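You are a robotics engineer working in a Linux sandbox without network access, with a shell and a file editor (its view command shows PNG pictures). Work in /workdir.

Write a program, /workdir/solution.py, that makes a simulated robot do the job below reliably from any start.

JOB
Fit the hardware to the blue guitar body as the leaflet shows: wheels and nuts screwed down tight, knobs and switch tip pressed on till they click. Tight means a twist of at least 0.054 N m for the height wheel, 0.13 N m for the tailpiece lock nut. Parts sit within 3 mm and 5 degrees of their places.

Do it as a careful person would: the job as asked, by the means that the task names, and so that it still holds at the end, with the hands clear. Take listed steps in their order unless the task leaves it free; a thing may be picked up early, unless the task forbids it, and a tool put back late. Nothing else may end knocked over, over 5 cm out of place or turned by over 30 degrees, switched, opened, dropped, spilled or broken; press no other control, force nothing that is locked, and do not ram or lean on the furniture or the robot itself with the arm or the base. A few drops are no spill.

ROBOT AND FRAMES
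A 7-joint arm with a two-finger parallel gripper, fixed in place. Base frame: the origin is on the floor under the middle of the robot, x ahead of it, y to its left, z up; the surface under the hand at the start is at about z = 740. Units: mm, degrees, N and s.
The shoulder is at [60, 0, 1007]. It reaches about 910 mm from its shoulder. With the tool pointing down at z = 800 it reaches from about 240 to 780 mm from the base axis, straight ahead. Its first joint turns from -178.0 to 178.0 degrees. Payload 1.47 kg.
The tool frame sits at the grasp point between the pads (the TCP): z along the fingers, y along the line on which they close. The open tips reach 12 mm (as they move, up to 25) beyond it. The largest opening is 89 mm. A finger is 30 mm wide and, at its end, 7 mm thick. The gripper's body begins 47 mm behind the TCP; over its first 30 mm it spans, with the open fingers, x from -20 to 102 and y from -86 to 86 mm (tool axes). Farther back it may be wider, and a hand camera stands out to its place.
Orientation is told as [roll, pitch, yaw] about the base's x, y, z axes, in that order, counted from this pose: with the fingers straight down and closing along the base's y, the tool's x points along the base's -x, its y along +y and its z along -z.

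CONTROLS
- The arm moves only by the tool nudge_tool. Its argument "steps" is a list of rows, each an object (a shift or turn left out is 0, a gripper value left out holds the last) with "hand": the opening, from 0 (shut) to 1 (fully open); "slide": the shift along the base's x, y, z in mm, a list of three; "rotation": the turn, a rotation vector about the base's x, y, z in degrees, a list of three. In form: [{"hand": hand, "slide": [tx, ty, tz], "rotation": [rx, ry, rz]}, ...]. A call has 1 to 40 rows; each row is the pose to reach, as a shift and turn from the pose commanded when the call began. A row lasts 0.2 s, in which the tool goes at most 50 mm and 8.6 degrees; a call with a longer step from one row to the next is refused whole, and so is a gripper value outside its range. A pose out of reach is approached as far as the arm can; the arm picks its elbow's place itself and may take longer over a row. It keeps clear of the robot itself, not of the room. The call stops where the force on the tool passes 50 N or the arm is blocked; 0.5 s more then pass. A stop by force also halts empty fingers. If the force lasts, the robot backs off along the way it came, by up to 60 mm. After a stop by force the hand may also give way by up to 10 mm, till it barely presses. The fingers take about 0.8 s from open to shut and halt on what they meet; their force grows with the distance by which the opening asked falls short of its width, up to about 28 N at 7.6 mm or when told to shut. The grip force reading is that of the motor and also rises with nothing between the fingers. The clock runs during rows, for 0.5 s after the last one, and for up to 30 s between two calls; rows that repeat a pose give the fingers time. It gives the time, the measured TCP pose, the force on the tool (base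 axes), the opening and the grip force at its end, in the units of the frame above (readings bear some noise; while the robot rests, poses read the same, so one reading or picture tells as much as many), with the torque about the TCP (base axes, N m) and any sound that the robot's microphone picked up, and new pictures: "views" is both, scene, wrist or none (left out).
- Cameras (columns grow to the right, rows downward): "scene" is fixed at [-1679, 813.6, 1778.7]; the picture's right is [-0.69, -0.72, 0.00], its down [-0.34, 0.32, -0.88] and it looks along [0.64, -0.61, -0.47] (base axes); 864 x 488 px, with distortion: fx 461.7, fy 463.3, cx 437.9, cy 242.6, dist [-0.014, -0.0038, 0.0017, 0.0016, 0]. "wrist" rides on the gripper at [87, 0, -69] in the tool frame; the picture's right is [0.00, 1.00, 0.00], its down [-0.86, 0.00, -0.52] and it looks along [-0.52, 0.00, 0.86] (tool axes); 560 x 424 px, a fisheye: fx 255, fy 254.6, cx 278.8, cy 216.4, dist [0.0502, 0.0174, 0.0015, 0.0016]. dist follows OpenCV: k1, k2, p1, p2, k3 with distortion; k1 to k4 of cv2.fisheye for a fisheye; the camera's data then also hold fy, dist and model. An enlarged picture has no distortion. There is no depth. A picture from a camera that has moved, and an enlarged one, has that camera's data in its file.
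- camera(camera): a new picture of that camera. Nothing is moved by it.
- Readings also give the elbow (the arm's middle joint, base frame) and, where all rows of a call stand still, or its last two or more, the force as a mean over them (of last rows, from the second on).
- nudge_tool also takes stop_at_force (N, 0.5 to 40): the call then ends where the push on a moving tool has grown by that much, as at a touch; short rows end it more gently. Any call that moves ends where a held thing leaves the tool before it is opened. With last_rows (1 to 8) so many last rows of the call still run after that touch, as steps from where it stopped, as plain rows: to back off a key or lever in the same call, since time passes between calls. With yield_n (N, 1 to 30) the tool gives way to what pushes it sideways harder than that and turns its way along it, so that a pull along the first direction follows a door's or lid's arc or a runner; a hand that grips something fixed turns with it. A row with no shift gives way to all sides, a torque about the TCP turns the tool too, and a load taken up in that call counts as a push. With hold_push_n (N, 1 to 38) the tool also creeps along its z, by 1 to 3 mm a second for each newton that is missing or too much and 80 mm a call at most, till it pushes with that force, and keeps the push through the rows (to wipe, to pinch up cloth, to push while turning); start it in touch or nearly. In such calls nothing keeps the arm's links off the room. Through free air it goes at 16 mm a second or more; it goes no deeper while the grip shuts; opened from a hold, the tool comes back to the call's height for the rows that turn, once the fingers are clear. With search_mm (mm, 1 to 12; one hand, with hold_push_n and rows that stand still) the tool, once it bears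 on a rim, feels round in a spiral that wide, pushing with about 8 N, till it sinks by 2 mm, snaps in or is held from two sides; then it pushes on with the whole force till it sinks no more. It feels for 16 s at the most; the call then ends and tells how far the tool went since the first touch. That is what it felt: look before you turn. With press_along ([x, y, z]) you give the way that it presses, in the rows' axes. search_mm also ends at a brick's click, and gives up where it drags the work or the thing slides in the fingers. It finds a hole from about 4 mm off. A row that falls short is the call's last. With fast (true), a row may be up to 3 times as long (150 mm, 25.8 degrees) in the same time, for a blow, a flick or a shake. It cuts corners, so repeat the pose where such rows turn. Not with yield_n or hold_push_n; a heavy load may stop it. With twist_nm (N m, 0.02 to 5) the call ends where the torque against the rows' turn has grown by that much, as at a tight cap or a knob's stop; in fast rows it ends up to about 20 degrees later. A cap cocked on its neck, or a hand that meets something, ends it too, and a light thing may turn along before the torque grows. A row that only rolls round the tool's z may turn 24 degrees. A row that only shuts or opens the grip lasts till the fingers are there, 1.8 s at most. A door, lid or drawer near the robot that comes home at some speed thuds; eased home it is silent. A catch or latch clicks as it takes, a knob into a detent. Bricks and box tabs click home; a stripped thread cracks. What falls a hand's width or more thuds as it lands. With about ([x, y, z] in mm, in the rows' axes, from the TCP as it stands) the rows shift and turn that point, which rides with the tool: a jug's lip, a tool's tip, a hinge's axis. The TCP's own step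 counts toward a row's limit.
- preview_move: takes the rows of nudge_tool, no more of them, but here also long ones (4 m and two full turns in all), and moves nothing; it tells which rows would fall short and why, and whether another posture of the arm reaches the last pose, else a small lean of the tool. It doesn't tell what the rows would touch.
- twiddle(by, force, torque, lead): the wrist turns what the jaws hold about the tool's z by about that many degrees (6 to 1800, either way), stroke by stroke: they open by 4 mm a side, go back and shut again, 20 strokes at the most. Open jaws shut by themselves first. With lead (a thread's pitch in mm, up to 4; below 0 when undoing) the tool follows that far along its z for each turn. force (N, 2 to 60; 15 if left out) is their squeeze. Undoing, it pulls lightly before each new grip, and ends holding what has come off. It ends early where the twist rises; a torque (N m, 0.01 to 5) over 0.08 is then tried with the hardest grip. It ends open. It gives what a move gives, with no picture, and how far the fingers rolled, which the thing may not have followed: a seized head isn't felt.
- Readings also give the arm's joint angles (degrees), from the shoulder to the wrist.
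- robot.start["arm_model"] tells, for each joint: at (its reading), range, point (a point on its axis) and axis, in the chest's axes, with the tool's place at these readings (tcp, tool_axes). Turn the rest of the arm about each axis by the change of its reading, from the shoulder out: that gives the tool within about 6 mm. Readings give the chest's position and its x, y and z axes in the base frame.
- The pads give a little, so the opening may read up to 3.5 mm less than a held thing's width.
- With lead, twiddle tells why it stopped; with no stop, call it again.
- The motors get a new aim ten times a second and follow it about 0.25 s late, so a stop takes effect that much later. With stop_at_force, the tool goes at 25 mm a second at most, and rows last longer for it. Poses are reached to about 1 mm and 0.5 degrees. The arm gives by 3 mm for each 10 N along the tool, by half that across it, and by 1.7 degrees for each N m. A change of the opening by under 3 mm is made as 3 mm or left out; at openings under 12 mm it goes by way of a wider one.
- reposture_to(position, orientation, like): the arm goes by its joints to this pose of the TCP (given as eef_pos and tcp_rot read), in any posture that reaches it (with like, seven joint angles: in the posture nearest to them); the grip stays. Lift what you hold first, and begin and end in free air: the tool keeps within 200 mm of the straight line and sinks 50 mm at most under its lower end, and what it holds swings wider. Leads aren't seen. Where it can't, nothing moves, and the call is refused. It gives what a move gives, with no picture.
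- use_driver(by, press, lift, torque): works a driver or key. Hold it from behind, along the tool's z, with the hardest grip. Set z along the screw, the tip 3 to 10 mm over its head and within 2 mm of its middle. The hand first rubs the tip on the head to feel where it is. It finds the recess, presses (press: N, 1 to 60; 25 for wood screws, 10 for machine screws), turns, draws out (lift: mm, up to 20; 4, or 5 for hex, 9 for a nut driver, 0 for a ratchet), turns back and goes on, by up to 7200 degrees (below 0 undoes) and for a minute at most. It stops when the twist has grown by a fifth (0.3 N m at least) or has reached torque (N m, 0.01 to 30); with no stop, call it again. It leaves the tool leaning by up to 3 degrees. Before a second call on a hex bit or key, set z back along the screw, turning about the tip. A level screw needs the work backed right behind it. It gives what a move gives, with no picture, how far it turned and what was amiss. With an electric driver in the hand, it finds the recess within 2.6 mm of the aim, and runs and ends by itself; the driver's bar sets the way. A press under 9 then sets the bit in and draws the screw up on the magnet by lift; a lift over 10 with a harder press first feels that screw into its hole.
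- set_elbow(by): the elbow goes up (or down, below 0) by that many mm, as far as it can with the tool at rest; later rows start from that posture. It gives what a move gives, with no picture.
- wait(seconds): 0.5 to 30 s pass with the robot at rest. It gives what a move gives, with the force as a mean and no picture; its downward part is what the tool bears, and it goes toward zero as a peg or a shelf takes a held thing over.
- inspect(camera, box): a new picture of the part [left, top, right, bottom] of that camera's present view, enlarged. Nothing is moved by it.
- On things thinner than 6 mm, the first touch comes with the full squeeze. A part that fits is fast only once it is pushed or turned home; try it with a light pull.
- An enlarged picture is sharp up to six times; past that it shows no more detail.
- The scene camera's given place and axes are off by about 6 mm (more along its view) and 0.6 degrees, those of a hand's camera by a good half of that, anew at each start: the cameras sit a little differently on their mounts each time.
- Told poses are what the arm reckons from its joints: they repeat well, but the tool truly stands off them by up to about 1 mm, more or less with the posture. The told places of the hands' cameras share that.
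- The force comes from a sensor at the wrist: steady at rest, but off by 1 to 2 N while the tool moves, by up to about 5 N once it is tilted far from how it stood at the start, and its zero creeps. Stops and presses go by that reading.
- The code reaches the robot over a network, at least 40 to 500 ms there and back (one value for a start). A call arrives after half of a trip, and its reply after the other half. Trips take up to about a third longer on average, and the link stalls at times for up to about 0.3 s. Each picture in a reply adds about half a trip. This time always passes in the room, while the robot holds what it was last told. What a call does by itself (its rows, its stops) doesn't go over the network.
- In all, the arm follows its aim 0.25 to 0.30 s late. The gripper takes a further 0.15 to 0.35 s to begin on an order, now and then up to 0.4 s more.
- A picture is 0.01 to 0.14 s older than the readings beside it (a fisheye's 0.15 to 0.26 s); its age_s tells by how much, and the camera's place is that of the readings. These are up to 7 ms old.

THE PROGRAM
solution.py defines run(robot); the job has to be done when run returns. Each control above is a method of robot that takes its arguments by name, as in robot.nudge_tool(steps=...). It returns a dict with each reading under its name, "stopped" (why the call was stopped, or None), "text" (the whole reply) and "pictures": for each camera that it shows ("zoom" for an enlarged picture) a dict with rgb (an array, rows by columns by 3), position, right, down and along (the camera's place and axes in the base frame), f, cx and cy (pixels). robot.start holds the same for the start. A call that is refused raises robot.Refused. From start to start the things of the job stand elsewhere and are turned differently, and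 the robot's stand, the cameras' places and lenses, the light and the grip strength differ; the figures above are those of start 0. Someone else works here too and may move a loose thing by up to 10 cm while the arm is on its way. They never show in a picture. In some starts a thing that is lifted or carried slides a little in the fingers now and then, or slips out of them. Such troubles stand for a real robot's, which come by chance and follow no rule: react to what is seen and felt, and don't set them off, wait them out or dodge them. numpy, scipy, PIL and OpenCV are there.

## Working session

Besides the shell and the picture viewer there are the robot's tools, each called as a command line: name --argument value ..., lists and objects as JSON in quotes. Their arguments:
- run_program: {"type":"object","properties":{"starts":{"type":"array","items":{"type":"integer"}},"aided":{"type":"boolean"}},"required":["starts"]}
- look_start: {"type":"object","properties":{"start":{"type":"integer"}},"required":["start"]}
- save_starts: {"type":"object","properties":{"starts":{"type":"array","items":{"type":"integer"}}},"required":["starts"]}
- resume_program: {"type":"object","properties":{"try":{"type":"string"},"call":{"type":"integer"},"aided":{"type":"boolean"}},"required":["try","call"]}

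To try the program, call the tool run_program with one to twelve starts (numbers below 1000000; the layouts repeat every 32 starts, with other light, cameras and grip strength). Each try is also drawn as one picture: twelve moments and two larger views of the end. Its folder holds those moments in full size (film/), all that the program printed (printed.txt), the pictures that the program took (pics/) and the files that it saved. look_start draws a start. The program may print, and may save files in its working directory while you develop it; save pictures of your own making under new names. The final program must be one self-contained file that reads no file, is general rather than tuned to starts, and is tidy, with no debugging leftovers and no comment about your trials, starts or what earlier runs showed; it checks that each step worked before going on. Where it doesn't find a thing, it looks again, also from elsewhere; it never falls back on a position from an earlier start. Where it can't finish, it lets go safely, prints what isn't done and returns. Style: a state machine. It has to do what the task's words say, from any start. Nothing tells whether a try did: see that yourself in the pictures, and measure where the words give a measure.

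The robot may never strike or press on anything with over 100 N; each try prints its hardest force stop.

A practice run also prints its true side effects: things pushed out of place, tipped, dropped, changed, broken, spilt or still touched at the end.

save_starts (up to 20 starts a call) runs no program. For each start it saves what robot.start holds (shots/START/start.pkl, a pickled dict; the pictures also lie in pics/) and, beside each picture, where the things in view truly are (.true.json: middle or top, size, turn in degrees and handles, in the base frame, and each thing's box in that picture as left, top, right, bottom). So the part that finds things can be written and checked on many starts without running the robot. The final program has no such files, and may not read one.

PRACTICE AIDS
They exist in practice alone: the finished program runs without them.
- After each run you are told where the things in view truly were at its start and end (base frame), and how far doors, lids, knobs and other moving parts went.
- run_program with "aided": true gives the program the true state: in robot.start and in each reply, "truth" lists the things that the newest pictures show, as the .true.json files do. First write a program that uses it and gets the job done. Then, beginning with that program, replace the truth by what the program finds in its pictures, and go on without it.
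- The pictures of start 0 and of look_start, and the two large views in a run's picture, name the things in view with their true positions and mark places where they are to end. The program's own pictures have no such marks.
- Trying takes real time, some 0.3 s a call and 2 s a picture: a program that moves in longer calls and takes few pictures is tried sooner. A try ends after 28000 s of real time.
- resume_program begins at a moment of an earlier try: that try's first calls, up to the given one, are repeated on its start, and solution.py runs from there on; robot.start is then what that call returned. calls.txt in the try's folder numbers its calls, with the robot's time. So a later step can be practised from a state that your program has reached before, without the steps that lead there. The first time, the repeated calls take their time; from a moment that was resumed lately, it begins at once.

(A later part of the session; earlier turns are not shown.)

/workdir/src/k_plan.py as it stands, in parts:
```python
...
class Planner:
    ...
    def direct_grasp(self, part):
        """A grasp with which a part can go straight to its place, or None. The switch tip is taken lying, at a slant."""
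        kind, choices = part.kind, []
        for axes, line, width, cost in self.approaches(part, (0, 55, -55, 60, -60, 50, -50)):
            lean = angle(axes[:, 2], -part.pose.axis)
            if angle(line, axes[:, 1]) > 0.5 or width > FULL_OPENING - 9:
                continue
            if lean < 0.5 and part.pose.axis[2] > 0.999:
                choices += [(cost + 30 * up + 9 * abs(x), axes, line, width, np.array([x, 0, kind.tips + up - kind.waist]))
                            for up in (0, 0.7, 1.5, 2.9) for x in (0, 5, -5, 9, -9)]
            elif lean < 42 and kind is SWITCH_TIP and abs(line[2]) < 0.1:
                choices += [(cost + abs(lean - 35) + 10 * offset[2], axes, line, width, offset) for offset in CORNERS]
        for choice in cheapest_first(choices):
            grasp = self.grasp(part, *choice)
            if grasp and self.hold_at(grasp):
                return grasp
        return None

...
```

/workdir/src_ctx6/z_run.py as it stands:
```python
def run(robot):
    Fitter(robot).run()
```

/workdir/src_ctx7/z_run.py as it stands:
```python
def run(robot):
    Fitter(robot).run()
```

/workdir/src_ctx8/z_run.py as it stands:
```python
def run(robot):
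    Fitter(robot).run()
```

```bash
cd /workdir && for s in 160 162 163 170 171 173 175; do echo "== $s"; ./lg2 030_start$s 700 | grep -e "switch tip" | grep -v -e "PICK" -e "RESTAGE" -e INSPECT | sed 's/switch tip//; s/free \[[^]]*\] [-0-9.]*//' | cut -c1-420; done; echo; cat runs/030_*/log.txt | grep -c "poke (0, 0)";  cat runs/030_*/log.txt | grep "poke" | grep -v -c "poke (0, 0)"; grep -h -o "check [0-9.]* [0-9]" runs/030_*/log.txt | sort | head -12 | tr '\n' ';'
```

```text
== 160
[852 2585s] HOVER  | in hand [ 0. -0.1 0.49] 0.76  | place [ 0.77 0.14 -0.66] 0.61 303.00 | poke (0, 0) off [0.46 0.22] touch 21.48 [0.6 0.1 0.2] push 19.59 [-0.4 -1.4 3.5] push 17.61 [0.6 0.3 2.8] | lowered 17.51 room 6.00 [0.4 0.7 0.5] |
[865 2615s] PRESS  | press touch 17.37 | press 20 16.27 [-0.2 -1.6 2.4] 0 | !! 871 heard: snap | press 29 11.37 [-2.7 -8.2 21.1] 1 |
[873 2645s] CHECK  | check 0.60 3 seat [-0.73 -0.1 0.74] 0.28 0 |
== 162
[779 2342s] HOVER  | in hand [ 4.08 -0.16 0.07] 0.71  true [ 1.1 -1.7 0.3] 1 |
[809 2414s] HOVER  | in hand [0. 0.15 0.35] 0.75  true [ 2. 0.4 -0.3] 1 | place [ 0.55 0.19 -0.05] 0.63 322.60 | poke (0, 0) off [0.46 0.34] touch 21.28 [-0.6 -1.1 1.2] push 19.48 [-0.6 -0.9 3.2] | lowered 17.25 room 8.00 [ 0. -0.2 0.4] |
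[821 2439s] PRESS  | press touch 17.68 | !! 825 heard: snap | press 20 10.88 [-3.8 -5. 12.7] 1 |
[827 2461s] CHECK  | check 0.58 3 seat [-0.81 0.32 0.22] 0.35 0 |
== 163
[796 2307s] HOVER  | in hand [ 0. 0.17 -0.55] 0.81  | place [ 0.34 -0.2 -0.42] 0.65 319.60 | poke (0, 0) off [-0.09 0. ] touch 21.30 [1.2 0.8 1. ] push 19.68 [2.5 1.7 2.4] push 17.98 [2.8 1. 4.2] | lowered 17.72 room 6.00 [1.5 1.5 0.7] |
[810 2338s] PRESS  | press touch 17.57 | !! 814 heard: snap | press 20 11.57 [-5.3 -0.3 15.9] 1 |
[816 2356s] CHECK  | check 0.44 3 seat [ 0.6 -0.32 0.34] 1.09 0 |
== 170
[907 2813s] HOVER  | in hand [-4.66 0.33 0.01] 0.78  |
[933 2874s] HOVER  | in hand [-0. -0.16 -0.15] 0.74  | place [ 0.54 -0.08 -0.62] 0.66 321.10 | poke (0, 0) off [-0.24 -0.36] touch 22.27 [ 0.5 -1.5 0.1] push 20.59 [-2.1 -0.1 3.2] push 17.85 [-2. -0.2 3.9] | lowered 17.55 room 6.50 [-1.7 -1. 0.4] |
[946 2903s] PRESS  | press touch 17.01 | !! 950 heard: snap | press 20 11.41 [-5.4 -2.2 15. ] 1 |
[952 2923s] CHECK  | check 0.60 3 seat [ 0.36 -0.71 0.63] 0.89 0 |
== 171
[757 2217s] HOVER  | in hand [-0. 0.11 -0.24] 0.78  | place [ 0.54 -0.06 -0.62] 0.71 318.60 | poke (0, 0) off [0.34 0.37] touch 21.94 [-1.6 -0.2 -0.6] push 21.86 [-1.8 0.1 -1.3] | poke (1.1, 0) off [2.43 1.09] touch 21.95 [-1.7 -0.4 -0.5] push 21.37 [-0.7 -0.9 1. ] push 20.88 [-2.6 -0.9 0.2] | poke (-1.1, 0) off [-1.26 -0.45] touch 21.51 [-1.7 -0.3 -0.7] push 19.29 [-3.4 -2.7 1.2] | lowered 17.69 room 8.00 [-2. -2.8 
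[781 2264s] PRESS  | press touch 18.46 | !! 784 heard: snap | press 20 11.26 [-5.5 -1.1 12.7] 1 |
[786 2281s] CHECK  | check 0.54 3 seat [-0.13 -0.75 1.22] 0.17 0 |
== 173
[785 2210s] HOVER  | in hand [0. 0.22 0.06] 0.67  | place [ 0.89 0.27 -0.96] 0.69 321.50 | poke (0, 0) off [ 0.44 -0.16] touch 21.91 [ 1.2 -0.6 0.4] push 20.16 [ 1.1 -1. 2. ] push 18.12 [ 1.3 -0.7 4.7] | lowered 17.69 room 7.00 [ 1.3 -0.8 0.7] |
[797 2232s] PRESS  | press touch 17.35 | !! 800 heard: snap | press 20 11.55 [-0.8 -0.8 1.4] 1 |
[802 2251s] CHECK  | check 0.63 3 seat [0.62 0.52 0.29] 0.78 0 |
== 175
[792 2287s] HOVER  | in hand [-0. 0.06 -0.58] 0.81  true [ 0.3 0.2 -0.3] 1 | place [ 0.33 0.09 -0.28] 0.70 320.60 | poke (0, 0) off [0.63 0.07] touch 21.45 [-1.5 0.6 -0.1] push 19.78 [-3.1 0.4 2.7] push 17.51 [-2.7 2.2 2.3] | lowered 17.48 room 5.00 [-1. 1.6 0.6] |
[805 2312s] PRESS  | press touch 17.34 | !! 809 heard: snap | press 20 11.14 [-2.8 -3. 11.1] 1 |
[811 2334s] CHECK  | check 0.57 3 seat [-0.66 0.06 0.61] 0.47 0 |

175
4
check 0.44 3;check 0.51 3;check 0.51 3;check 0.53 3;check 0.53 3;check 0.53 3;check 0.53 3;check 0.54 3;check 0.54 3;check 0.54 3;check 0.54 3;check 0.55 3;
```

```bash
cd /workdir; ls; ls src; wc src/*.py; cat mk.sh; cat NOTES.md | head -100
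```

```text
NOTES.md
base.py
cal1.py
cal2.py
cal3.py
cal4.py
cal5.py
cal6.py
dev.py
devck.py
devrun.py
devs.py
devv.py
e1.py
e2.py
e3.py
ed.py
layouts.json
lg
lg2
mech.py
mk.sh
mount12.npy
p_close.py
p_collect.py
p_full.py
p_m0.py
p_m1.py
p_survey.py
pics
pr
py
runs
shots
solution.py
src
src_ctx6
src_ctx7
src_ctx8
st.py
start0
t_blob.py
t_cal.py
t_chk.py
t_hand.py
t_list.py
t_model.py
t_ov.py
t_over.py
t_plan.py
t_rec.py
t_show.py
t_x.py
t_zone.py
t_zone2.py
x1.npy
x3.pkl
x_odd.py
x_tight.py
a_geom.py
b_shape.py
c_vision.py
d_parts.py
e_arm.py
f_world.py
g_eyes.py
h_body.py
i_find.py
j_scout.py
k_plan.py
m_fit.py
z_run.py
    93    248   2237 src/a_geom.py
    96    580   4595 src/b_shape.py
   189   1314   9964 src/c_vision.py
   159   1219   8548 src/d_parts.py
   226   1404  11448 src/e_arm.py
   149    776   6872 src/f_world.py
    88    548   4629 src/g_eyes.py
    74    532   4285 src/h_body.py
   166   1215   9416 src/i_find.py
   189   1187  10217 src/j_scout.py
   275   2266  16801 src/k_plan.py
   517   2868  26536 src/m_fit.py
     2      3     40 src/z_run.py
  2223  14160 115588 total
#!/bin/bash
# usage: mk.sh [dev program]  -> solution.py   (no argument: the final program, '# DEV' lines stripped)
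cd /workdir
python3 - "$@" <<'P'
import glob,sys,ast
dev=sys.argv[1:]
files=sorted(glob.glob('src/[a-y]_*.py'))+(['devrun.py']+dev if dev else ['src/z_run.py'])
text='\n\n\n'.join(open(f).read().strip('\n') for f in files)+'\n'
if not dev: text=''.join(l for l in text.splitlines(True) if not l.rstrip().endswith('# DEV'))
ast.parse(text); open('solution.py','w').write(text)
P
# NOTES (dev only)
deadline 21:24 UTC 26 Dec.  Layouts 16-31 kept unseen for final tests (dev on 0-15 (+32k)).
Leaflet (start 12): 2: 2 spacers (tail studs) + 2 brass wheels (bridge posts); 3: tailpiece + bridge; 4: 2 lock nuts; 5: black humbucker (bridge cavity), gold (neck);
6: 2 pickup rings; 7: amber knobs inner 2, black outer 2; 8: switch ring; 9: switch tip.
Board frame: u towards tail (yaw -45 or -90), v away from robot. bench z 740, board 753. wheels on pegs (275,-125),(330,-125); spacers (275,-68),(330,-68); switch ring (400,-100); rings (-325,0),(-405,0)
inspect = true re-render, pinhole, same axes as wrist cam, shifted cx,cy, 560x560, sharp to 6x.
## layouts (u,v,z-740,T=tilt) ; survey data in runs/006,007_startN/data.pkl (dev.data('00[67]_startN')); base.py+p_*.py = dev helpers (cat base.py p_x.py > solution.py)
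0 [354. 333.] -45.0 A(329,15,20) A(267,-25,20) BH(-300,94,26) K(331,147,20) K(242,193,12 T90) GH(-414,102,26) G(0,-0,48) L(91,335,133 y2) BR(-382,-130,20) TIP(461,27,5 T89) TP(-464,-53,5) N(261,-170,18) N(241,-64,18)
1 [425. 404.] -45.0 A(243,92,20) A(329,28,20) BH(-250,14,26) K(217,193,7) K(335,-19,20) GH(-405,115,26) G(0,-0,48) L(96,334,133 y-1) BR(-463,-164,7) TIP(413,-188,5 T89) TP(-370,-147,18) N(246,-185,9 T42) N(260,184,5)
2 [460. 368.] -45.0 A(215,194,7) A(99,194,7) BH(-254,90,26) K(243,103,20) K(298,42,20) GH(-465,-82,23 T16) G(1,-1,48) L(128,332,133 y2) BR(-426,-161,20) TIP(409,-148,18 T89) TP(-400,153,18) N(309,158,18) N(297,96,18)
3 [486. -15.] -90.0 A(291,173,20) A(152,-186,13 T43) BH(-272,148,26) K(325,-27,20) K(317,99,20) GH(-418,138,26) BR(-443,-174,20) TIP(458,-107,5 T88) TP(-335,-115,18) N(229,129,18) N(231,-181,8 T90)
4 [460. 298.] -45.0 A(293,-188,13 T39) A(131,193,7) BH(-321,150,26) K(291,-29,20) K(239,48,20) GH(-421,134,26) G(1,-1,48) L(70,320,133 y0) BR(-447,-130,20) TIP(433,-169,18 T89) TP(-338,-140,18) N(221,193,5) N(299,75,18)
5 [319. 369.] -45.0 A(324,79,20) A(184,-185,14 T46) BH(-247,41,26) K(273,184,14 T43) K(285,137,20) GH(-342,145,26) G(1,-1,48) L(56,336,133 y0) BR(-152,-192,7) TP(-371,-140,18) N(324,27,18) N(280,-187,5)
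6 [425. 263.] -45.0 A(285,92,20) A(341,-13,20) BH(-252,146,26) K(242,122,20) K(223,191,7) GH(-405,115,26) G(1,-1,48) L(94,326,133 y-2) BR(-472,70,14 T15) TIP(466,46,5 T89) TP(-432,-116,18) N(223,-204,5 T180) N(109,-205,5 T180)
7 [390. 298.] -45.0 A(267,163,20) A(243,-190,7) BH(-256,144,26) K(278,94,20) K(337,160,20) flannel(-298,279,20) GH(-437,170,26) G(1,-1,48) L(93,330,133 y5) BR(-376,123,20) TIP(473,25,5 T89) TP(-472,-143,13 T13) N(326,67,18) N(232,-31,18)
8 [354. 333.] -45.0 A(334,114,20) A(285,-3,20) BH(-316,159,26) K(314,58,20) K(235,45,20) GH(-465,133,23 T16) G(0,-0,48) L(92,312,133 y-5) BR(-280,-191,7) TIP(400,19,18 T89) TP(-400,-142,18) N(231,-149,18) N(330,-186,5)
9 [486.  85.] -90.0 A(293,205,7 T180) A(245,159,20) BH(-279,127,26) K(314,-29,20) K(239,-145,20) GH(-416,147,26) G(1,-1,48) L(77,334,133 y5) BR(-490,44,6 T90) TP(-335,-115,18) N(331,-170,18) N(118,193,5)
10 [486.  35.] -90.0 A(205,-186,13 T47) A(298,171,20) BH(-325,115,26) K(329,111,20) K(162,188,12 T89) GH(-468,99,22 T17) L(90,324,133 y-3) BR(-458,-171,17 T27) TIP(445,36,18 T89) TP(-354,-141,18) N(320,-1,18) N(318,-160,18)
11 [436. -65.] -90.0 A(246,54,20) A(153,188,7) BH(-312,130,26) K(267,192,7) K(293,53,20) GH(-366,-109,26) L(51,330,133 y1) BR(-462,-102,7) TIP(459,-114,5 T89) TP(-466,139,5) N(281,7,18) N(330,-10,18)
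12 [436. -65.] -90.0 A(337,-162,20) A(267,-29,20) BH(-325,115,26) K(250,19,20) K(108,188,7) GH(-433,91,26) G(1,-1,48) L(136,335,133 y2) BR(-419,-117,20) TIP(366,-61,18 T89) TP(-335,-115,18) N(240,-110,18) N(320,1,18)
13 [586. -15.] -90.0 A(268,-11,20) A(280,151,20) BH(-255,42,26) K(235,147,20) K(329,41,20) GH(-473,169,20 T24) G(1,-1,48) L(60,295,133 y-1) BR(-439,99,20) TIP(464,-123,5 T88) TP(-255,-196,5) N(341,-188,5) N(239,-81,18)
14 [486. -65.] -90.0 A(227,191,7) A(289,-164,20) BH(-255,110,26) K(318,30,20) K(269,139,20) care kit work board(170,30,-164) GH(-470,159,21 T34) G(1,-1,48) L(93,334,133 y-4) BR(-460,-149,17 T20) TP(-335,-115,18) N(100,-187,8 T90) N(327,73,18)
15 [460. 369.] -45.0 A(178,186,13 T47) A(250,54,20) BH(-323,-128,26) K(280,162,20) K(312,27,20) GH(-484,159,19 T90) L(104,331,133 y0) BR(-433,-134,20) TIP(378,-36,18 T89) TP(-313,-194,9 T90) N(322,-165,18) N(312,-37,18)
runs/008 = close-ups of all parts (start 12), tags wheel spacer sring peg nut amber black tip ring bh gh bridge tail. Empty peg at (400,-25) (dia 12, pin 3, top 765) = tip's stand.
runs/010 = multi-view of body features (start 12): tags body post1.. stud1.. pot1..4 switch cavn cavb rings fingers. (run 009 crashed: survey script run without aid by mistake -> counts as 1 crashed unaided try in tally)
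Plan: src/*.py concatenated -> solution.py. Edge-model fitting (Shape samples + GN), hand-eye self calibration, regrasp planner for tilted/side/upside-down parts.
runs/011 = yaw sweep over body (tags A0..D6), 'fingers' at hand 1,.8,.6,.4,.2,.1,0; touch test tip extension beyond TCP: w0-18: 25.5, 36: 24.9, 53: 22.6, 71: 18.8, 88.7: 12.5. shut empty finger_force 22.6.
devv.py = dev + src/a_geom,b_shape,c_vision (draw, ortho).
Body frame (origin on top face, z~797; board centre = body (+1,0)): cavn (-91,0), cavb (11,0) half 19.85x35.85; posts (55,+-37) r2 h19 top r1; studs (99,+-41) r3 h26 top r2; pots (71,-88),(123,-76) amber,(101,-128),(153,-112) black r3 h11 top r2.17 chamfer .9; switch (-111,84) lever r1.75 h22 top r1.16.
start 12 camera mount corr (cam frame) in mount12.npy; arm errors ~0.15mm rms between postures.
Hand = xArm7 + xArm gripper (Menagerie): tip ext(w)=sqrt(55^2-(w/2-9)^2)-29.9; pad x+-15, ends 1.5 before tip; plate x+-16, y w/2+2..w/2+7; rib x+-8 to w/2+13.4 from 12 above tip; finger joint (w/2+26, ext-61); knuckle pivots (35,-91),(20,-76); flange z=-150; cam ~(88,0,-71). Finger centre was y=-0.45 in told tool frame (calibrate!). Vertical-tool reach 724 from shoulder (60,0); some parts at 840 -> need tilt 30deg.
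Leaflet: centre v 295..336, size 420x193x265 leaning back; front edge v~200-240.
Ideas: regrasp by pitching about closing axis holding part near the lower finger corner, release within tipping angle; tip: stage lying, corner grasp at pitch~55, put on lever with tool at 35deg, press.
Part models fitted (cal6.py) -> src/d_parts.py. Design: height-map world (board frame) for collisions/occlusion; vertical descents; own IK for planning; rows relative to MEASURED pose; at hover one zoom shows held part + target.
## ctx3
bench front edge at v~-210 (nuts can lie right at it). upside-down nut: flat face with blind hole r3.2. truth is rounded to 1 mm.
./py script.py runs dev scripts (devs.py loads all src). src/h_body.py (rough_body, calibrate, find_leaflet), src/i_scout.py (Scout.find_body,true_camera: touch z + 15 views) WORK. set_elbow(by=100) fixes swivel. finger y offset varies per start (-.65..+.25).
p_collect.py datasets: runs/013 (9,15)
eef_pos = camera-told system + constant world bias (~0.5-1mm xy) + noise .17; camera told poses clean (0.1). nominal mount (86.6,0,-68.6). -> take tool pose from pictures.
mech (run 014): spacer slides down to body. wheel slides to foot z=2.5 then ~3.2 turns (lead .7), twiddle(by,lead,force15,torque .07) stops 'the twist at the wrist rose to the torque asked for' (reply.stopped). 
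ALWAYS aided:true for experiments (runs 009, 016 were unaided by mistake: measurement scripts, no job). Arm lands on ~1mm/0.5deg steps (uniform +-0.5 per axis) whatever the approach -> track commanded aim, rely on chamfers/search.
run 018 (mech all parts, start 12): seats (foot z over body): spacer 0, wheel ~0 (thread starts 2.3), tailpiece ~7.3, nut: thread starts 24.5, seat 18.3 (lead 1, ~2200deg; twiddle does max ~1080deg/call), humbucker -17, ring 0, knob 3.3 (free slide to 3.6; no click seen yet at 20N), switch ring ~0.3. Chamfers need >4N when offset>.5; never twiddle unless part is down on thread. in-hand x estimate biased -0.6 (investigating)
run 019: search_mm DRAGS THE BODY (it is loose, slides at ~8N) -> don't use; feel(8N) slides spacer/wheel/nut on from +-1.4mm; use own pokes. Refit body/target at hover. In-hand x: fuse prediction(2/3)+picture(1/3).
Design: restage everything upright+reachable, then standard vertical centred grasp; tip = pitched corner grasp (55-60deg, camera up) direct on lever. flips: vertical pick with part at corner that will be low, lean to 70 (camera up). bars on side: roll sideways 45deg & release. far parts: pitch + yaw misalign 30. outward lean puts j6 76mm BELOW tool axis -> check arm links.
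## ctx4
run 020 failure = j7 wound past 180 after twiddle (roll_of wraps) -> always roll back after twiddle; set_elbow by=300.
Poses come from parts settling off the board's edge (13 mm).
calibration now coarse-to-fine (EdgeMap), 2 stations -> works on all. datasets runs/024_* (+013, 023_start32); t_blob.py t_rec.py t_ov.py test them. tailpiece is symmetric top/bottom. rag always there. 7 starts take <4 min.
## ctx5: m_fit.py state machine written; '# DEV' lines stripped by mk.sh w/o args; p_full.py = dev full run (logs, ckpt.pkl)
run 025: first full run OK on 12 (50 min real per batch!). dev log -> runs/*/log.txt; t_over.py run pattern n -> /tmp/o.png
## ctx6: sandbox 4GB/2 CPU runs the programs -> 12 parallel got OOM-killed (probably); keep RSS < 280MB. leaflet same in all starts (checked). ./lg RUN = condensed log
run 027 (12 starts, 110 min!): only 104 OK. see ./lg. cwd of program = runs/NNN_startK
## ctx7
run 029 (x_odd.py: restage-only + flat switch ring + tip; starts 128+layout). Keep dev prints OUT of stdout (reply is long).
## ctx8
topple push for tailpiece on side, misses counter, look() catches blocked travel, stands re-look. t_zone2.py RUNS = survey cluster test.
```

```bash
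cd /workdir; cat src/a_geom.py src/d_parts.py src/e_arm.py
```

```text
import collections
import contextlib
import enum
import functools
import itertools
import math
from typing import NamedTuple

import cv2
import numpy as np
from scipy.spatial import ConvexHull
from scipy.spatial.transform import Rotation

# ---------------------------------------------------------------- geometry

X, Y, Z = np.eye(3)


def unit(v):
    v = np.asarray(v, float)
    return v / (np.linalg.norm(v, axis=-1, keepdims=True) + 1e-12)


def spin(vector):
    """Rotation matrix of a rotation vector in radians."""
    return cv2.Rodrigues(np.asarray(vector, float))[0]


def turn(axis, degrees):
    return spin(unit(axis) * math.radians(degrees))


def turn_vector(R):
    """Rotation vector of a matrix, in degrees."""
    return Rotation.from_matrix(R).as_rotvec(degrees=True)


def angle(a, b):
    return math.degrees(math.acos(np.clip(unit(a) @ unit(b), -1, 1)))


def swing(a, b):
    """The shortest rotation that takes direction a to direction b."""
    axis = np.cross(a, b)
    if np.linalg.norm(axis) < 1e-9:
        axis = np.cross(a, X if abs(unit(a)[0]) < 0.9 else Y)
    return turn(axis, angle(a, b))


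def bearing(v):
    return math.degrees(math.atan2(v[1], v[0]))


def heading(degrees):
    return np.array([math.cos(math.radians(degrees)), math.sin(math.radians(degrees)), 0.0])


def wrap(degrees):
    return (degrees + 180) % 360 - 180


def plan_distance(a, b):
    return np.linalg.norm((np.asarray(a) - b)[..., :2], axis=-1)


class Pose:
    """A rigid placement: axes R and origin p."""

    def __init__(self, p=(0, 0, 0), R=np.eye(3)):
        self.p, self.R = np.array(p, float), np.array(R, float)

    def __matmul__(self, other):
        if isinstance(other, Pose):
            return Pose(self.R @ other.p + self.p, self.R @ other.R)
        return np.asarray(other, float) @ self.R.T + self.p

    def inverse(self):
        return Pose(-self.R.T @ self.p, self.R.T)

    def local(self, points):
        return (np.asarray(points, float) - self.p) @ self.R

    def shifted(self, by):
        return Pose(self.p + by, self.R)

    def turned(self, R, about):
        return Pose(about + R @ (self.p - about), R @ self.R)

    @property
    def axis(self):
        return self.R[:, 2]


# ---------------------------------------------------------------- the things of the job (mm)

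BODY_OUTLINE = [
    (210, -6), (208, 50), (202, 78), (192, 102), (177, 123), (158, 138), (138, 148), (117, 154), (90, 154), (66, 150),
    (49, 144), (28, 133), (-13, 112), (-30, 105), (-48, 103), (-61, 106), (-102, 122), (-124, 126), (-145, 127),
    (-165, 126), (-188, 118), (-196, 110), (-204, 98), (-206, 90), (-204, 78), (-192, 66), (-171, 56), (-162, 49),
    (-155, 40), (-150, 28), (-143, 27), (-143, -27), (-148, -28), (-145, -48), (-146, -56), (-150, -62), (-165, -76),
    (-170, -86), (-169, -96), (-164, -106), (-156, -114), (-146, -118), (-132, -120), (-112, -121), (-83, -117),
    (-37, -105), (-25, -104), (-17, -106), (0, -112), (26, -131), (44, -142), (70, -152), (96, -156), (119, -156),
    (144, -151), (162, -142), (177, -128), (192, -106), (202, -79), (208, -50)]
BODY_HEIGHT = 44.0
BOARD_HALF, BOARD_HEIGHT, BOARD_RIM = (450.0, 175.0), 13.0, 4.0
BENCH_FRONT, BENCH_HALF = -210.0, 645.0
CAVITY_HALF, CAVITY_DEPTH = (19.85, 35.85), 17.0

# Places on the body: from the middle of its top, towards the tail and away from the knobs.
NECK_CAVITY, BRIDGE_CAVITY, SWITCH = (-91, 0), (11, 0), (-111, 84)
POSTS, STUDS = [(55, 37), (55, -37)], [(99, 41), (99, -41)]
INNER_POTS, OUTER_POTS = [(71, -88), (123, -76)], [(101, -128), (153, -112)]

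POST = [Solid([(2, 0, 0), (2, 18, 0.3), (1, 19, 1)])]
STUD = [Solid([(3, 0, 0), (3, 25, 0.3), (2, 26, 1)])]
POT = [Solid([(3, 2, 0), (3, 10.1, 1), (2.17, 11, 1)])]
LEVER = [Solid([(6, 0, 0), (6, 5, 0.5), (5, 6, 1)]), Solid([(3.6, 6, 0), (3.6, 11.5, 1)]),
         Solid([(1.75, 11.5, 0), (1.75, 21.4, 0.3), (1.16, 22, 1)])]
FITTINGS = ([(at, POST) for at in POSTS] + [(at, STUD) for at in STUDS]
            + [(at, POT) for at in INNER_POTS + OUTER_POTS] + [(SWITCH, LEVER)])

GREY, CREAM, YELLOW = (-1, 0.23), (-1, 0.45), (0.23, 1)


def joined(list_of_edges):
    return sum(list_of_edges[1:], list_of_edges[0])


class Kind:
    """A kind of part: its solids about its foot's middle, the lines drawn on it, and how it is held.

    pitch: spacing of its edge points; tint: how much redder than blue it may look;
    waist: height at which the jaws meet it; tips: height of the finger tips when it is held upright;
    beneath: solids that do not show from above.
    """

    def __init__(self, name, solids, marks, pitch, waist, tips, tint=GREY, beneath=()):
        self.name, self.pitch, self.waist, self.tips, self.tint = name, pitch, waist, tips, tint
        self.solids = [*solids, *beneath]
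        self.edges = joined([s.edges(pitch) for s in solids] + marks)
        self.hull = np.vstack([s.hull() for s in self.solids])
        self.half, self.height = self.hull[:, :2].max(0), self.hull[:, 2].max()
        self.middle = Z * self.height / 2
        self.radius = np.linalg.norm(self.hull - self.middle, axis=1).max()
        self.round = not solids[0].half.any()

    def distance(self, points):
        return np.min([s.distance(points) for s in self.solids], 0)


def eased(radius, height, edge, half):
    """A solid whose upper and lower edges are rounded."""
    lower = [(radius - edge + 0.01, 0, 0), (radius - 0.3 * edge, 0.3 * edge, 0.4), (radius, edge, 0)]
    return Solid(lower + [(r, height - z, crease) for r, z, crease in lower[::-1]], half, sides=16)


def bore(radius, height=0.0, y=0.0):
    """The mouth of a hole, in a part's foot or at a height in its top."""
    return marking((0, y, height), radius, facing=1 if height else -1, pitch=0.8 if y == 0 else 1.2)


def bores(spacing, radius, height):
    return [bore(radius, z, y) for y in (-spacing, spacing) for z in (0, height)]


def knob(name, tint):
    return Kind(name, [Solid([(12.5, 0, 1), (11.9, 12.5, 0.4), (10.6, 14, 0.4)])],
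                [marking((0, 0, 14.2), 7), bore(3.3)], 1.3, 6.5, 3.0, tint)


def humbucker(name, tint):
    poles = [marking((x, y, 26.5), 2.3) for x in (-9, 9) for y in range(-25, 26, 10)]
    return Kind(name, [eased(2.2, 26.2, 2.2, (16.75, 32.75))], poles, 2.0, 13, 15, tint)


SADDLES = [Solid([(0.1, 10.1, 0), (0.1, 13.3, 0.7)], (1.2, 4.1), (0, 10.4 * (i - 2.5), 0), 4) for i in range(6)]
SPACER = Kind("spacer", [Solid([(6.5, 0, 1), (6.5, 7.6, 1)])], [bore(3.3), bore(3.3, 7.6)], 0.9, 3.8, 1.0)
WHEEL = Kind("height wheel", [Solid([(8.85, 2.5, 1), (8.85, 6.8, 1)])], [bore(4.5), bore(2.3), bore(2.3, 6.8)],
             1.0, 4.6, 1.3, YELLOW, beneath=[Solid([(4.5, 0, 1), (4.5, 2.5, 0)])])
TAILPIECE = Kind("tailpiece", [eased(8.9, 11, 1.0, (0, 41))], bores(41, 3.8, 11), 2.0, 5.5, 1.5)
BRIDGE = Kind("bridge", [eased(6.4, 10.1, 0.7, (0, 36.6)), *SADDLES], bores(37, 2.6, 10.1), 1.8, 5, 1.3)
NUT = Kind("lock nut", [Solid([(8.35, 0, 1), (8.35, 9, 0.5), (7.7, 9.1, 0), (7.6, 10.3, 0), (7, 11, 1)])],
           [bore(3.2)], 1.0, 4.8, 2.2)
BLACK_HUMBUCKER, GOLD_HUMBUCKER = humbucker("black humbucker", GREY), humbucker("gold humbucker", YELLOW)
PICKUP_RING = Kind("pickup ring", [Solid([(2, 0, 1), (2, 6.7, 1)], (21, 43.5))],
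                   [marking((0, 0, z), 0.01, (19.5, 35.4), 1 if z else -1, 2.0) for z in (0, 6.7)], 2.0, 3.3, 0.8, CREAM)
AMBER_KNOB, BLACK_KNOB = knob("amber knob", YELLOW), knob("black knob", GREY)
SWITCH_RING = Kind("switch ring", [Solid([(17, 0, 0.3), (17, 1.6, 1)])], [bore(6.5), bore(6.5, 1.6)], 1.5, 0.8, -2.0, CREAM)
SWITCH_TIP = Kind("switch tip", [Solid([(3.85, 0, 1), (5, 11.2, 0), (4, 14.8, 0), (1.8, 16, 0)])],
                  [bore(2.1)], 0.7, 9.5, 4.0, CREAM)
TIP_LYING_HEIGHT, TIP_LYING_TILT = 4.8, 88.7

# Kinds of the same shape, and the kinds that are the same either way up.
SHAPES = [[SPACER], [WHEEL], [NUT], [SWITCH_TIP], [SWITCH_RING], [AMBER_KNOB, BLACK_KNOB],
          [TAILPIECE], [BRIDGE], [PICKUP_RING], [GOLD_HUMBUCKER, BLACK_HUMBUCKER]]
REVERSIBLE = [SPACER, TAILPIECE, PICKUP_RING, SWITCH_RING]


class Step(NamedTuple):
    """A part's place, and the heights of its foot over the body: clear of its pin or rim, caught on it, and home.

    snug: the height to which it slides, if it has to be screwed (with a lead, to a torque) or pressed from there.
    """
    kind: Kind
    at: tuple
    clear: float
    caught: float
    home: float
    snug: float = None
    lead: float = 0.0
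    torque: float = 0.0
    clicks: bool = False


# In the leaflet's order.
STEPS = [*(Step(SPACER, at, 26, 23.5, 0) for at in STUDS),
         *(Step(WHEEL, at, 19, 16.5, 0, snug=2.5, lead=0.7, torque=0.054) for at in POSTS),
         Step(TAILPIECE, (99, 0), 26, 23, 7.6),
         Step(BRIDGE, (55, 0), 19, 16, 6.8),
         *(Step(NUT, at, 26, 25.1, 18.5, snug=24.5, lead=1.0, torque=0.13) for at in STUDS),
         Step(BLACK_HUMBUCKER, BRIDGE_CAVITY, 0, -3.5, -15.8),
         Step(GOLD_HUMBUCKER, NECK_CAVITY, 0, -3.5, -15.8),
         *(Step(PICKUP_RING, at, 10.4, 7, 0) for at in (BRIDGE_CAVITY, NECK_CAVITY)),
         *(Step(AMBER_KNOB, at, 11, 8.5, 2.6, snug=3.6, clicks=True) for at in INNER_POTS),
         *(Step(BLACK_KNOB, at, 11, 8.5, 2.6, snug=3.6, clicks=True) for at in OUTER_POTS),
         Step(SWITCH_RING, SWITCH, 6, 4, 0),
         Step(SWITCH_TIP, SWITCH, 22, 19.5, 12, snug=17, clicks=True)]

# The work board's stands: place, the parts that wait on them, and the stand itself.
STAND_HEIGHT = 8.0
PEG = [Solid([(5, 0, 0), (5, 8, 1)]), Solid([(2, 8, 0), (2, 12, 1)])]
RAILS = [block((-19, y - 3, 0), (19, y + 3, 8)) for y in (-41, 41)]
STANDS = [((275, -125), WHEEL, PEG), ((330, -125), WHEEL, PEG), ((275, -68), SPACER, PEG), ((330, -68), SPACER, PEG),
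          ((400, -100), SWITCH_RING, [Solid([(11, 0, 0), (11, 8, 1)]), Solid([(5.5, 8, 0), (5.5, 12, 1)])]),
          ((400, -25), None, [Solid([(6, 0, 0), (6, 8, 1)]), Solid([(1.5, 8, 0), (1.5, 12, 1)])]),
          ((-325, 0), PICKUP_RING, RAILS), ((-405, 0), PICKUP_RING, RAILS)]


def body_edges():
    """Edges of the bare body: its outline, and its exact features."""
    path = np.column_stack([BODY_OUTLINE, np.zeros(len(BODY_OUTLINE))])
    outline = swept_edges(path, 0 * path, [(0, -BODY_HEIGHT, 0), (0, -1.5, 1)], 5.0)
    cavities = [marking((*at, -0.15), 0.5, np.subtract(CAVITY_HALF, 0.5), pitch=2.0) for at in (NECK_CAVITY, BRIDGE_CAVITY)]
    fittings = [s.edges(1.0).placed(Pose((*at, 0))) for at, solids in FITTINGS for s in solids]
    return outline, joined(cavities + fittings)


OUTLINE_EDGES, EXACT_EDGES = body_edges()
BOARD_EDGES = (Solid([(0.01, -BOARD_HEIGHT, 1), (0.01, 0, 1)], BOARD_HALF, sides=4).edges(2.0)
               + marking((0, 0, 0), 0.01, np.subtract(BOARD_HALF, BOARD_RIM), pitch=2.0))


# ---------------------------------------------------------------- the arm and its hand

FINGERS_DOWN = np.diag([-1.0, 1.0, -1.0])
FULL_OPENING = 88.9
PAD_SETBACK = 1.5


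def tip_reach(opening):
    """How far the finger tips stand beyond the TCP; they swing on links."""
    return math.sqrt(55.0 ** 2 - (opening / 2 - 9) ** 2) - 29.9


def hand_axes(yaw, lean=(0, 0, 0)):
    """Tool axes with the camera's side towards a bearing, then leaned by a rotation vector in degrees."""
    return spin(np.radians(lean)) @ turn(Z, yaw + 180) @ FINGERS_DOWN


def yaw_and_lean(R):
    lean = swing(-Z, R[:, 2])
    return bearing(lean.T @ R[:, 0]), turn_vector(lean)


def hand_boxes(opening):
    """The hand as boxes (low corner, high corner) in tool axes: each finger from its tip up, then the rest."""
    tip, y = tip_reach(opening), opening / 2
    finger = [((-15, y, tip - 40), (15, y + 2, tip - PAD_SETBACK)), ((-16, y + 2, tip - 42), (16, y + 7, tip)),
              ((-9, y + 7, tip - 36), (9, y + 14, tip - 6.5)), ((-18, y + 1, tip - 54), (18, y + 24, tip - 36)),
              ((-18, min(y + 1, 12), -77), (18, y + 41, tip - 50))]
    mirrored = [((low[0], -high[1], low[2]), (high[0], -low[1], high[2])) for low, high in finger]
    rest = [((-20, -48, -77), (102, 48, -47)), ((-54, -58, -150), (106, 58, -77)), ((-46, -46, -290), (46, 46, -150))]
    return np.array(finger + mirrored + rest, float)


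def behind_hand(points, eye, opening):
    """Which points (tool axes) the fingers or the palm hide from an eye."""
    boxes = np.vstack([hand_boxes(opening)[:10], [((-20, -48, -77), (20, 48, -47))]])
    rays = (points - eye)[..., None, :]
    rays = np.where(np.abs(rays) < 1e-9, 1e-9, rays)
    a, b = (boxes[:, 0] - eye) / rays, (boxes[:, 1] - eye) / rays
    enter, leave = np.minimum(a, b).max(-1), np.maximum(a, b).min(-1)
    return ((enter < leave) & (enter < 1) & (leave > 0)).any(-1)


def finger_edges(opening):
    """The sides of the finger ends as the hand's camera sees them, in tool axes."""
    tip, rows = tip_reach(opening), []
    for side in (1, -1):
        for x, y, low, high in ((15, 6.8, -10, -3), (-15, 0.2, -28, -4)):
            faces = (X, side * Y) if x > 0 else (-X, -side * Y)
            rows += [[x, side * (opening / 2 + y), tip + z, *Z, *faces[0], *faces[1], 0] for z in np.linspace(low, high, 15)]
    return Edges(rows)


def box_points(low, high, spacing):
    """Points on the faces of a box."""
    ticks = [np.linspace(a, b, int((b - a) / spacing) + 2) for a, b in zip(low, high)]
    grid = np.stack(np.meshgrid(*ticks), -1).reshape(-1, 3)
    return grid[(np.isclose(grid, low) | np.isclose(grid, high)).any(1)]


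@functools.lru_cache(maxsize=None)
def hand_points(opening):
    """Points on the finger ends, and points on the rest of the hand."""
    boxes = hand_boxes(opening)
    ends = [0, 1, 2, 5, 6, 7]
    return (np.vstack([box_points(*boxes[i], 3.5) for i in ends]),
            np.vstack([box_points(*box, 14) for i, box in enumerate(boxes) if i not in ends]))


class Trouble(Exception):
    """A step did not work as planned."""


class Arm:
    """Moves the tool, and knows which poses the joints allow."""

    def __init__(self, robot):
        self.robot = robot
        model = robot.start["arm_model"]
        chest = Pose(robot.start["chest position"], np.array(robot.start["chest axes"]).T)
        self.zero, self.limits = np.array(model["at"]), np.array(model["range"])
        self.points, self.axes = chest @ np.array(model["point"]), unit(np.array(model["axis"]) @ chest.R.T)
        self.shoulder = self.points[1]
        self.bias, self.clicks = np.zeros(3), 0
        self.note(robot.start, Pose())
        self.home = self.tool

    def note(self, reply, aim):
        """Takes in a reply. The tool lands within a millimetre of its aim; a larger gap means that the aim has moved."""
        axes = Rotation.from_euler("xyz", reply["tcp_rot"], degrees=True).as_matrix() @ FINGERS_DOWN
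        self.tool = Pose(reply["eef_pos"] - self.bias, axes)
        shift, twist = self.tool.p - aim.p, turn_vector(axes @ aim.R.T)
        shift *= np.where(np.abs(shift) > 1.1, 1, 0.2)
        twist *= 1 if np.abs(twist).max() > 0.7 else 0.2
        self.aim = Pose(aim.p + shift, spin(np.radians(twist)) @ aim.R)
        self.joints = np.array(reply["joint angles"])
        self.opening, self.squeeze = reply["gripper_width"], reply["finger_force"]
        self.force, self.torque = np.array(reply["contact_force"]), np.array(reply["wrist_torque"])
        self.stopped = reply["stopped"]
        self.clicks += any(line.startswith("heard") and ("snap" in line or "click" in line) for line in reply["text"].splitlines())

    def chain(self, joints):
        """The tool's pose, and the joints' points and axes, at given readings."""
        link, points, axes = Pose(), [], []
        for point, axis, change in zip(self.points, self.axes, np.radians(joints - self.zero)):
            points.append(link @ point)
            axes.append(link.R @ axis)
            R = spin(axis * change)
            link = link @ Pose(point - R @ point, R)
        return link @ self.home, np.array(points), np.array(axes)

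    def azimuth(self, point):
        return bearing(point - self.shoulder)

    def roll_of(self, pose):
        """About the last joint's reading for a pose."""
        return wrap(self.azimuth(pose.p - 247 * pose.axis) - yaw_and_lean(pose.R)[0])

    def posture(self, pose, margin=6.0):
        """Joint readings for a pose with the elbow up and room to spare, or None."""
        if np.linalg.norm(pose.p - 247 * pose.axis - self.shoulder) > 725:
            return None
        q = np.array([self.azimuth(pose.p - 247 * pose.axis), 0, 0, 105, 0, 75, self.roll_of(pose)], float)
        freedom = np.array([1, 1, 0.02, 1, 1, 1, 1])
        for _ in range(25):
            tool, points, axes = self.chain(q)
            error = np.r_[pose.p - tool.p, 200 * cv2.Rodrigues(pose.R @ tool.R.T)[0].ravel()]
            if np.linalg.norm(error) < 1:
                spare = np.minimum(q - self.limits[:, 0], self.limits[:, 1] - q).min()
                bent = np.linalg.norm(points[5] - self.shoulder) < 641
                return q if spare > margin and bent and q[5] > 12 else None
            J = np.vstack([np.cross(axes, tool.p - points).T, 200 * axes.T])
            step = np.degrees(freedom * (J.T @ np.linalg.solve(J * freedom @ J.T + 50 * np.eye(6), error)))
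            q += step * min(1, 25 / np.abs(step).max())
        return None

    def between(self, start, end, share):
        """A pose on the straight way between two, turning the way that the last joint allows."""
        (yaw0, lean0), (yaw1, lean1) = yaw_and_lean(start.R), yaw_and_lean(end.R)
        sweep = wrap(self.azimuth(end.p - 247 * end.axis) - self.azimuth(start.p - 247 * start.axis))
        near = self.joints[6] if start is self.aim else 0
        twist = sweep - self.roll_of(end) + near + wrap(self.roll_of(start) - near)
        if abs(wrap(yaw1 - yaw0)) < 15:
            twist = wrap(yaw1 - yaw0)
        return Pose(start.p + share * (end.p - start.p), hand_axes(yaw0 + share * twist, lean0 + share * (lean1 - lean0)))

    def way(self, poses, stride=40.0):
        """Poses a row apart that lead from the tool through the given ones."""
        rows = [self.aim]
        for end in poses:
            start = rows[-1]
            fine = [self.between(start, end, share) for share in np.linspace(0, 1, 5)]
            turned = sum(np.linalg.norm(turn_vector(b.R @ a.R.T)) for a, b in zip(fine, fine[1:]))
            count = math.ceil(max(np.linalg.norm(end.p - start.p) / stride, turned / 7.5, 1))
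            rows += [self.between(start, end, (i + 1) / count) for i in range(count)]
        return rows[1:]

    def send(self, poses, opening=None, **options):
        """One call, with a row for each pose."""
        start = self.aim
        rows = [{"slide": (pose.p - start.p).tolist(), "rotation": turn_vector(pose.R @ start.R.T).tolist()} for pose in poses]
        if opening is not None:
            rows[0]["hand"] = float(np.clip(opening / FULL_OPENING, 0, 1))
        self.note(self.robot.nudge_tool(steps=rows, **options), poses[-1])

    def move(self, *poses, opening=None, stride=40.0):
        """Goes through poses in free air."""
        left = self.way(poses, stride)
        while left:
            count = 1
            while count < min(len(left), 39) and np.linalg.norm(turn_vector(left[count].R @ self.aim.R.T)) < 170:
                count += 1
            goal = left[count - 1]
            self.send(left[:count] + [goal], opening)
            if self.stopped or np.linalg.norm(self.tool.p - goal.p) > 8 or np.linalg.norm(turn_vector(self.tool.R @ goal.R.T)) > 5:
                raise Trouble(f"the arm did not get where it was sent ({self.stopped})")
            left, opening = left[count:], None

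    def raise_elbow(self):
        """Rolls of the tool make the elbow sink sideways; this brings it back up."""
        upright = self.posture(self.tool, 0)
        if upright is not None and np.abs(self.joints - upright)[[2, 4]].max() > 20:
            self.note(self.robot.set_elbow(by=300), self.aim)

    def untangle(self):
        """Brings the joints back to their usual posture, well above the bench, if they have strayed from it."""
        self.raise_elbow()
        high = Pose([*self.tool.p[:2], max(self.tool.p[2], self.shoulder[2] - 40)], self.tool.R)
        usual = self.posture(self.tool, 0)
        if usual is None or np.abs(self.joints - usual).max() > 45:
            self.send(self.way([high])[:40])
            azimuth = self.azimuth(self.tool.p)
            rest = Pose(self.shoulder + 400 * heading(azimuth) + 60 * Z, hand_axes(azimuth))
            reply = self.robot.reposture_to(position=(rest.p + self.bias).tolist(), orientation=[0, 0, wrap(azimuth + 180)],
                                            like=self.posture(rest, 0).tolist())
            self.note(reply, rest)

    def grip(self, opening):
        self.send([self.aim] * 3, opening)

    def feel(self, shift, force, stride=1.0, twist=0.0, about=None):
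        """Moves by a shift till something pushes back; tells whether it did. twist: degrees about an upright through a point."""
        count = int(np.clip(math.ceil(np.linalg.norm(shift) / stride), 1, 40))
        shares = (np.arange(count) + 1) / count
        about = self.aim.p if about is None else about
        self.send([self.aim.turned(turn(Z, twist * s), about).shifted(shift * s) for s in shares], stop_at_force=force)
        return bool(self.stopped)

    def twiddle(self, **options):
        """Turns what the jaws hold; tells how many degrees the fingers rolled."""
        reply = self.robot.twiddle(**options)
        self.note(reply, self.aim)
        return abs(reply["fingers rolled"])

    def pull_tight(self):
        """Shuts the jaws, rolls them clockwise and opens them again. Tells the twist that was held against them."""
        opening, slack, twists = self.opening, [self.torque[2]], []
        self.grip(0)
        for _ in range(4):
            self.send([self.aim.turned(turn(-Z, degrees), self.aim.p) for degrees in (2, 4, 6, 8)])
            twists.append(self.torque[2])
        self.grip(opening)
        note("pull", slack, self.torque[2], twists, self.squeeze)  # DEV
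        return np.mean(sorted(twists)[-2:]) - np.mean([*slack, self.torque[2]])
```

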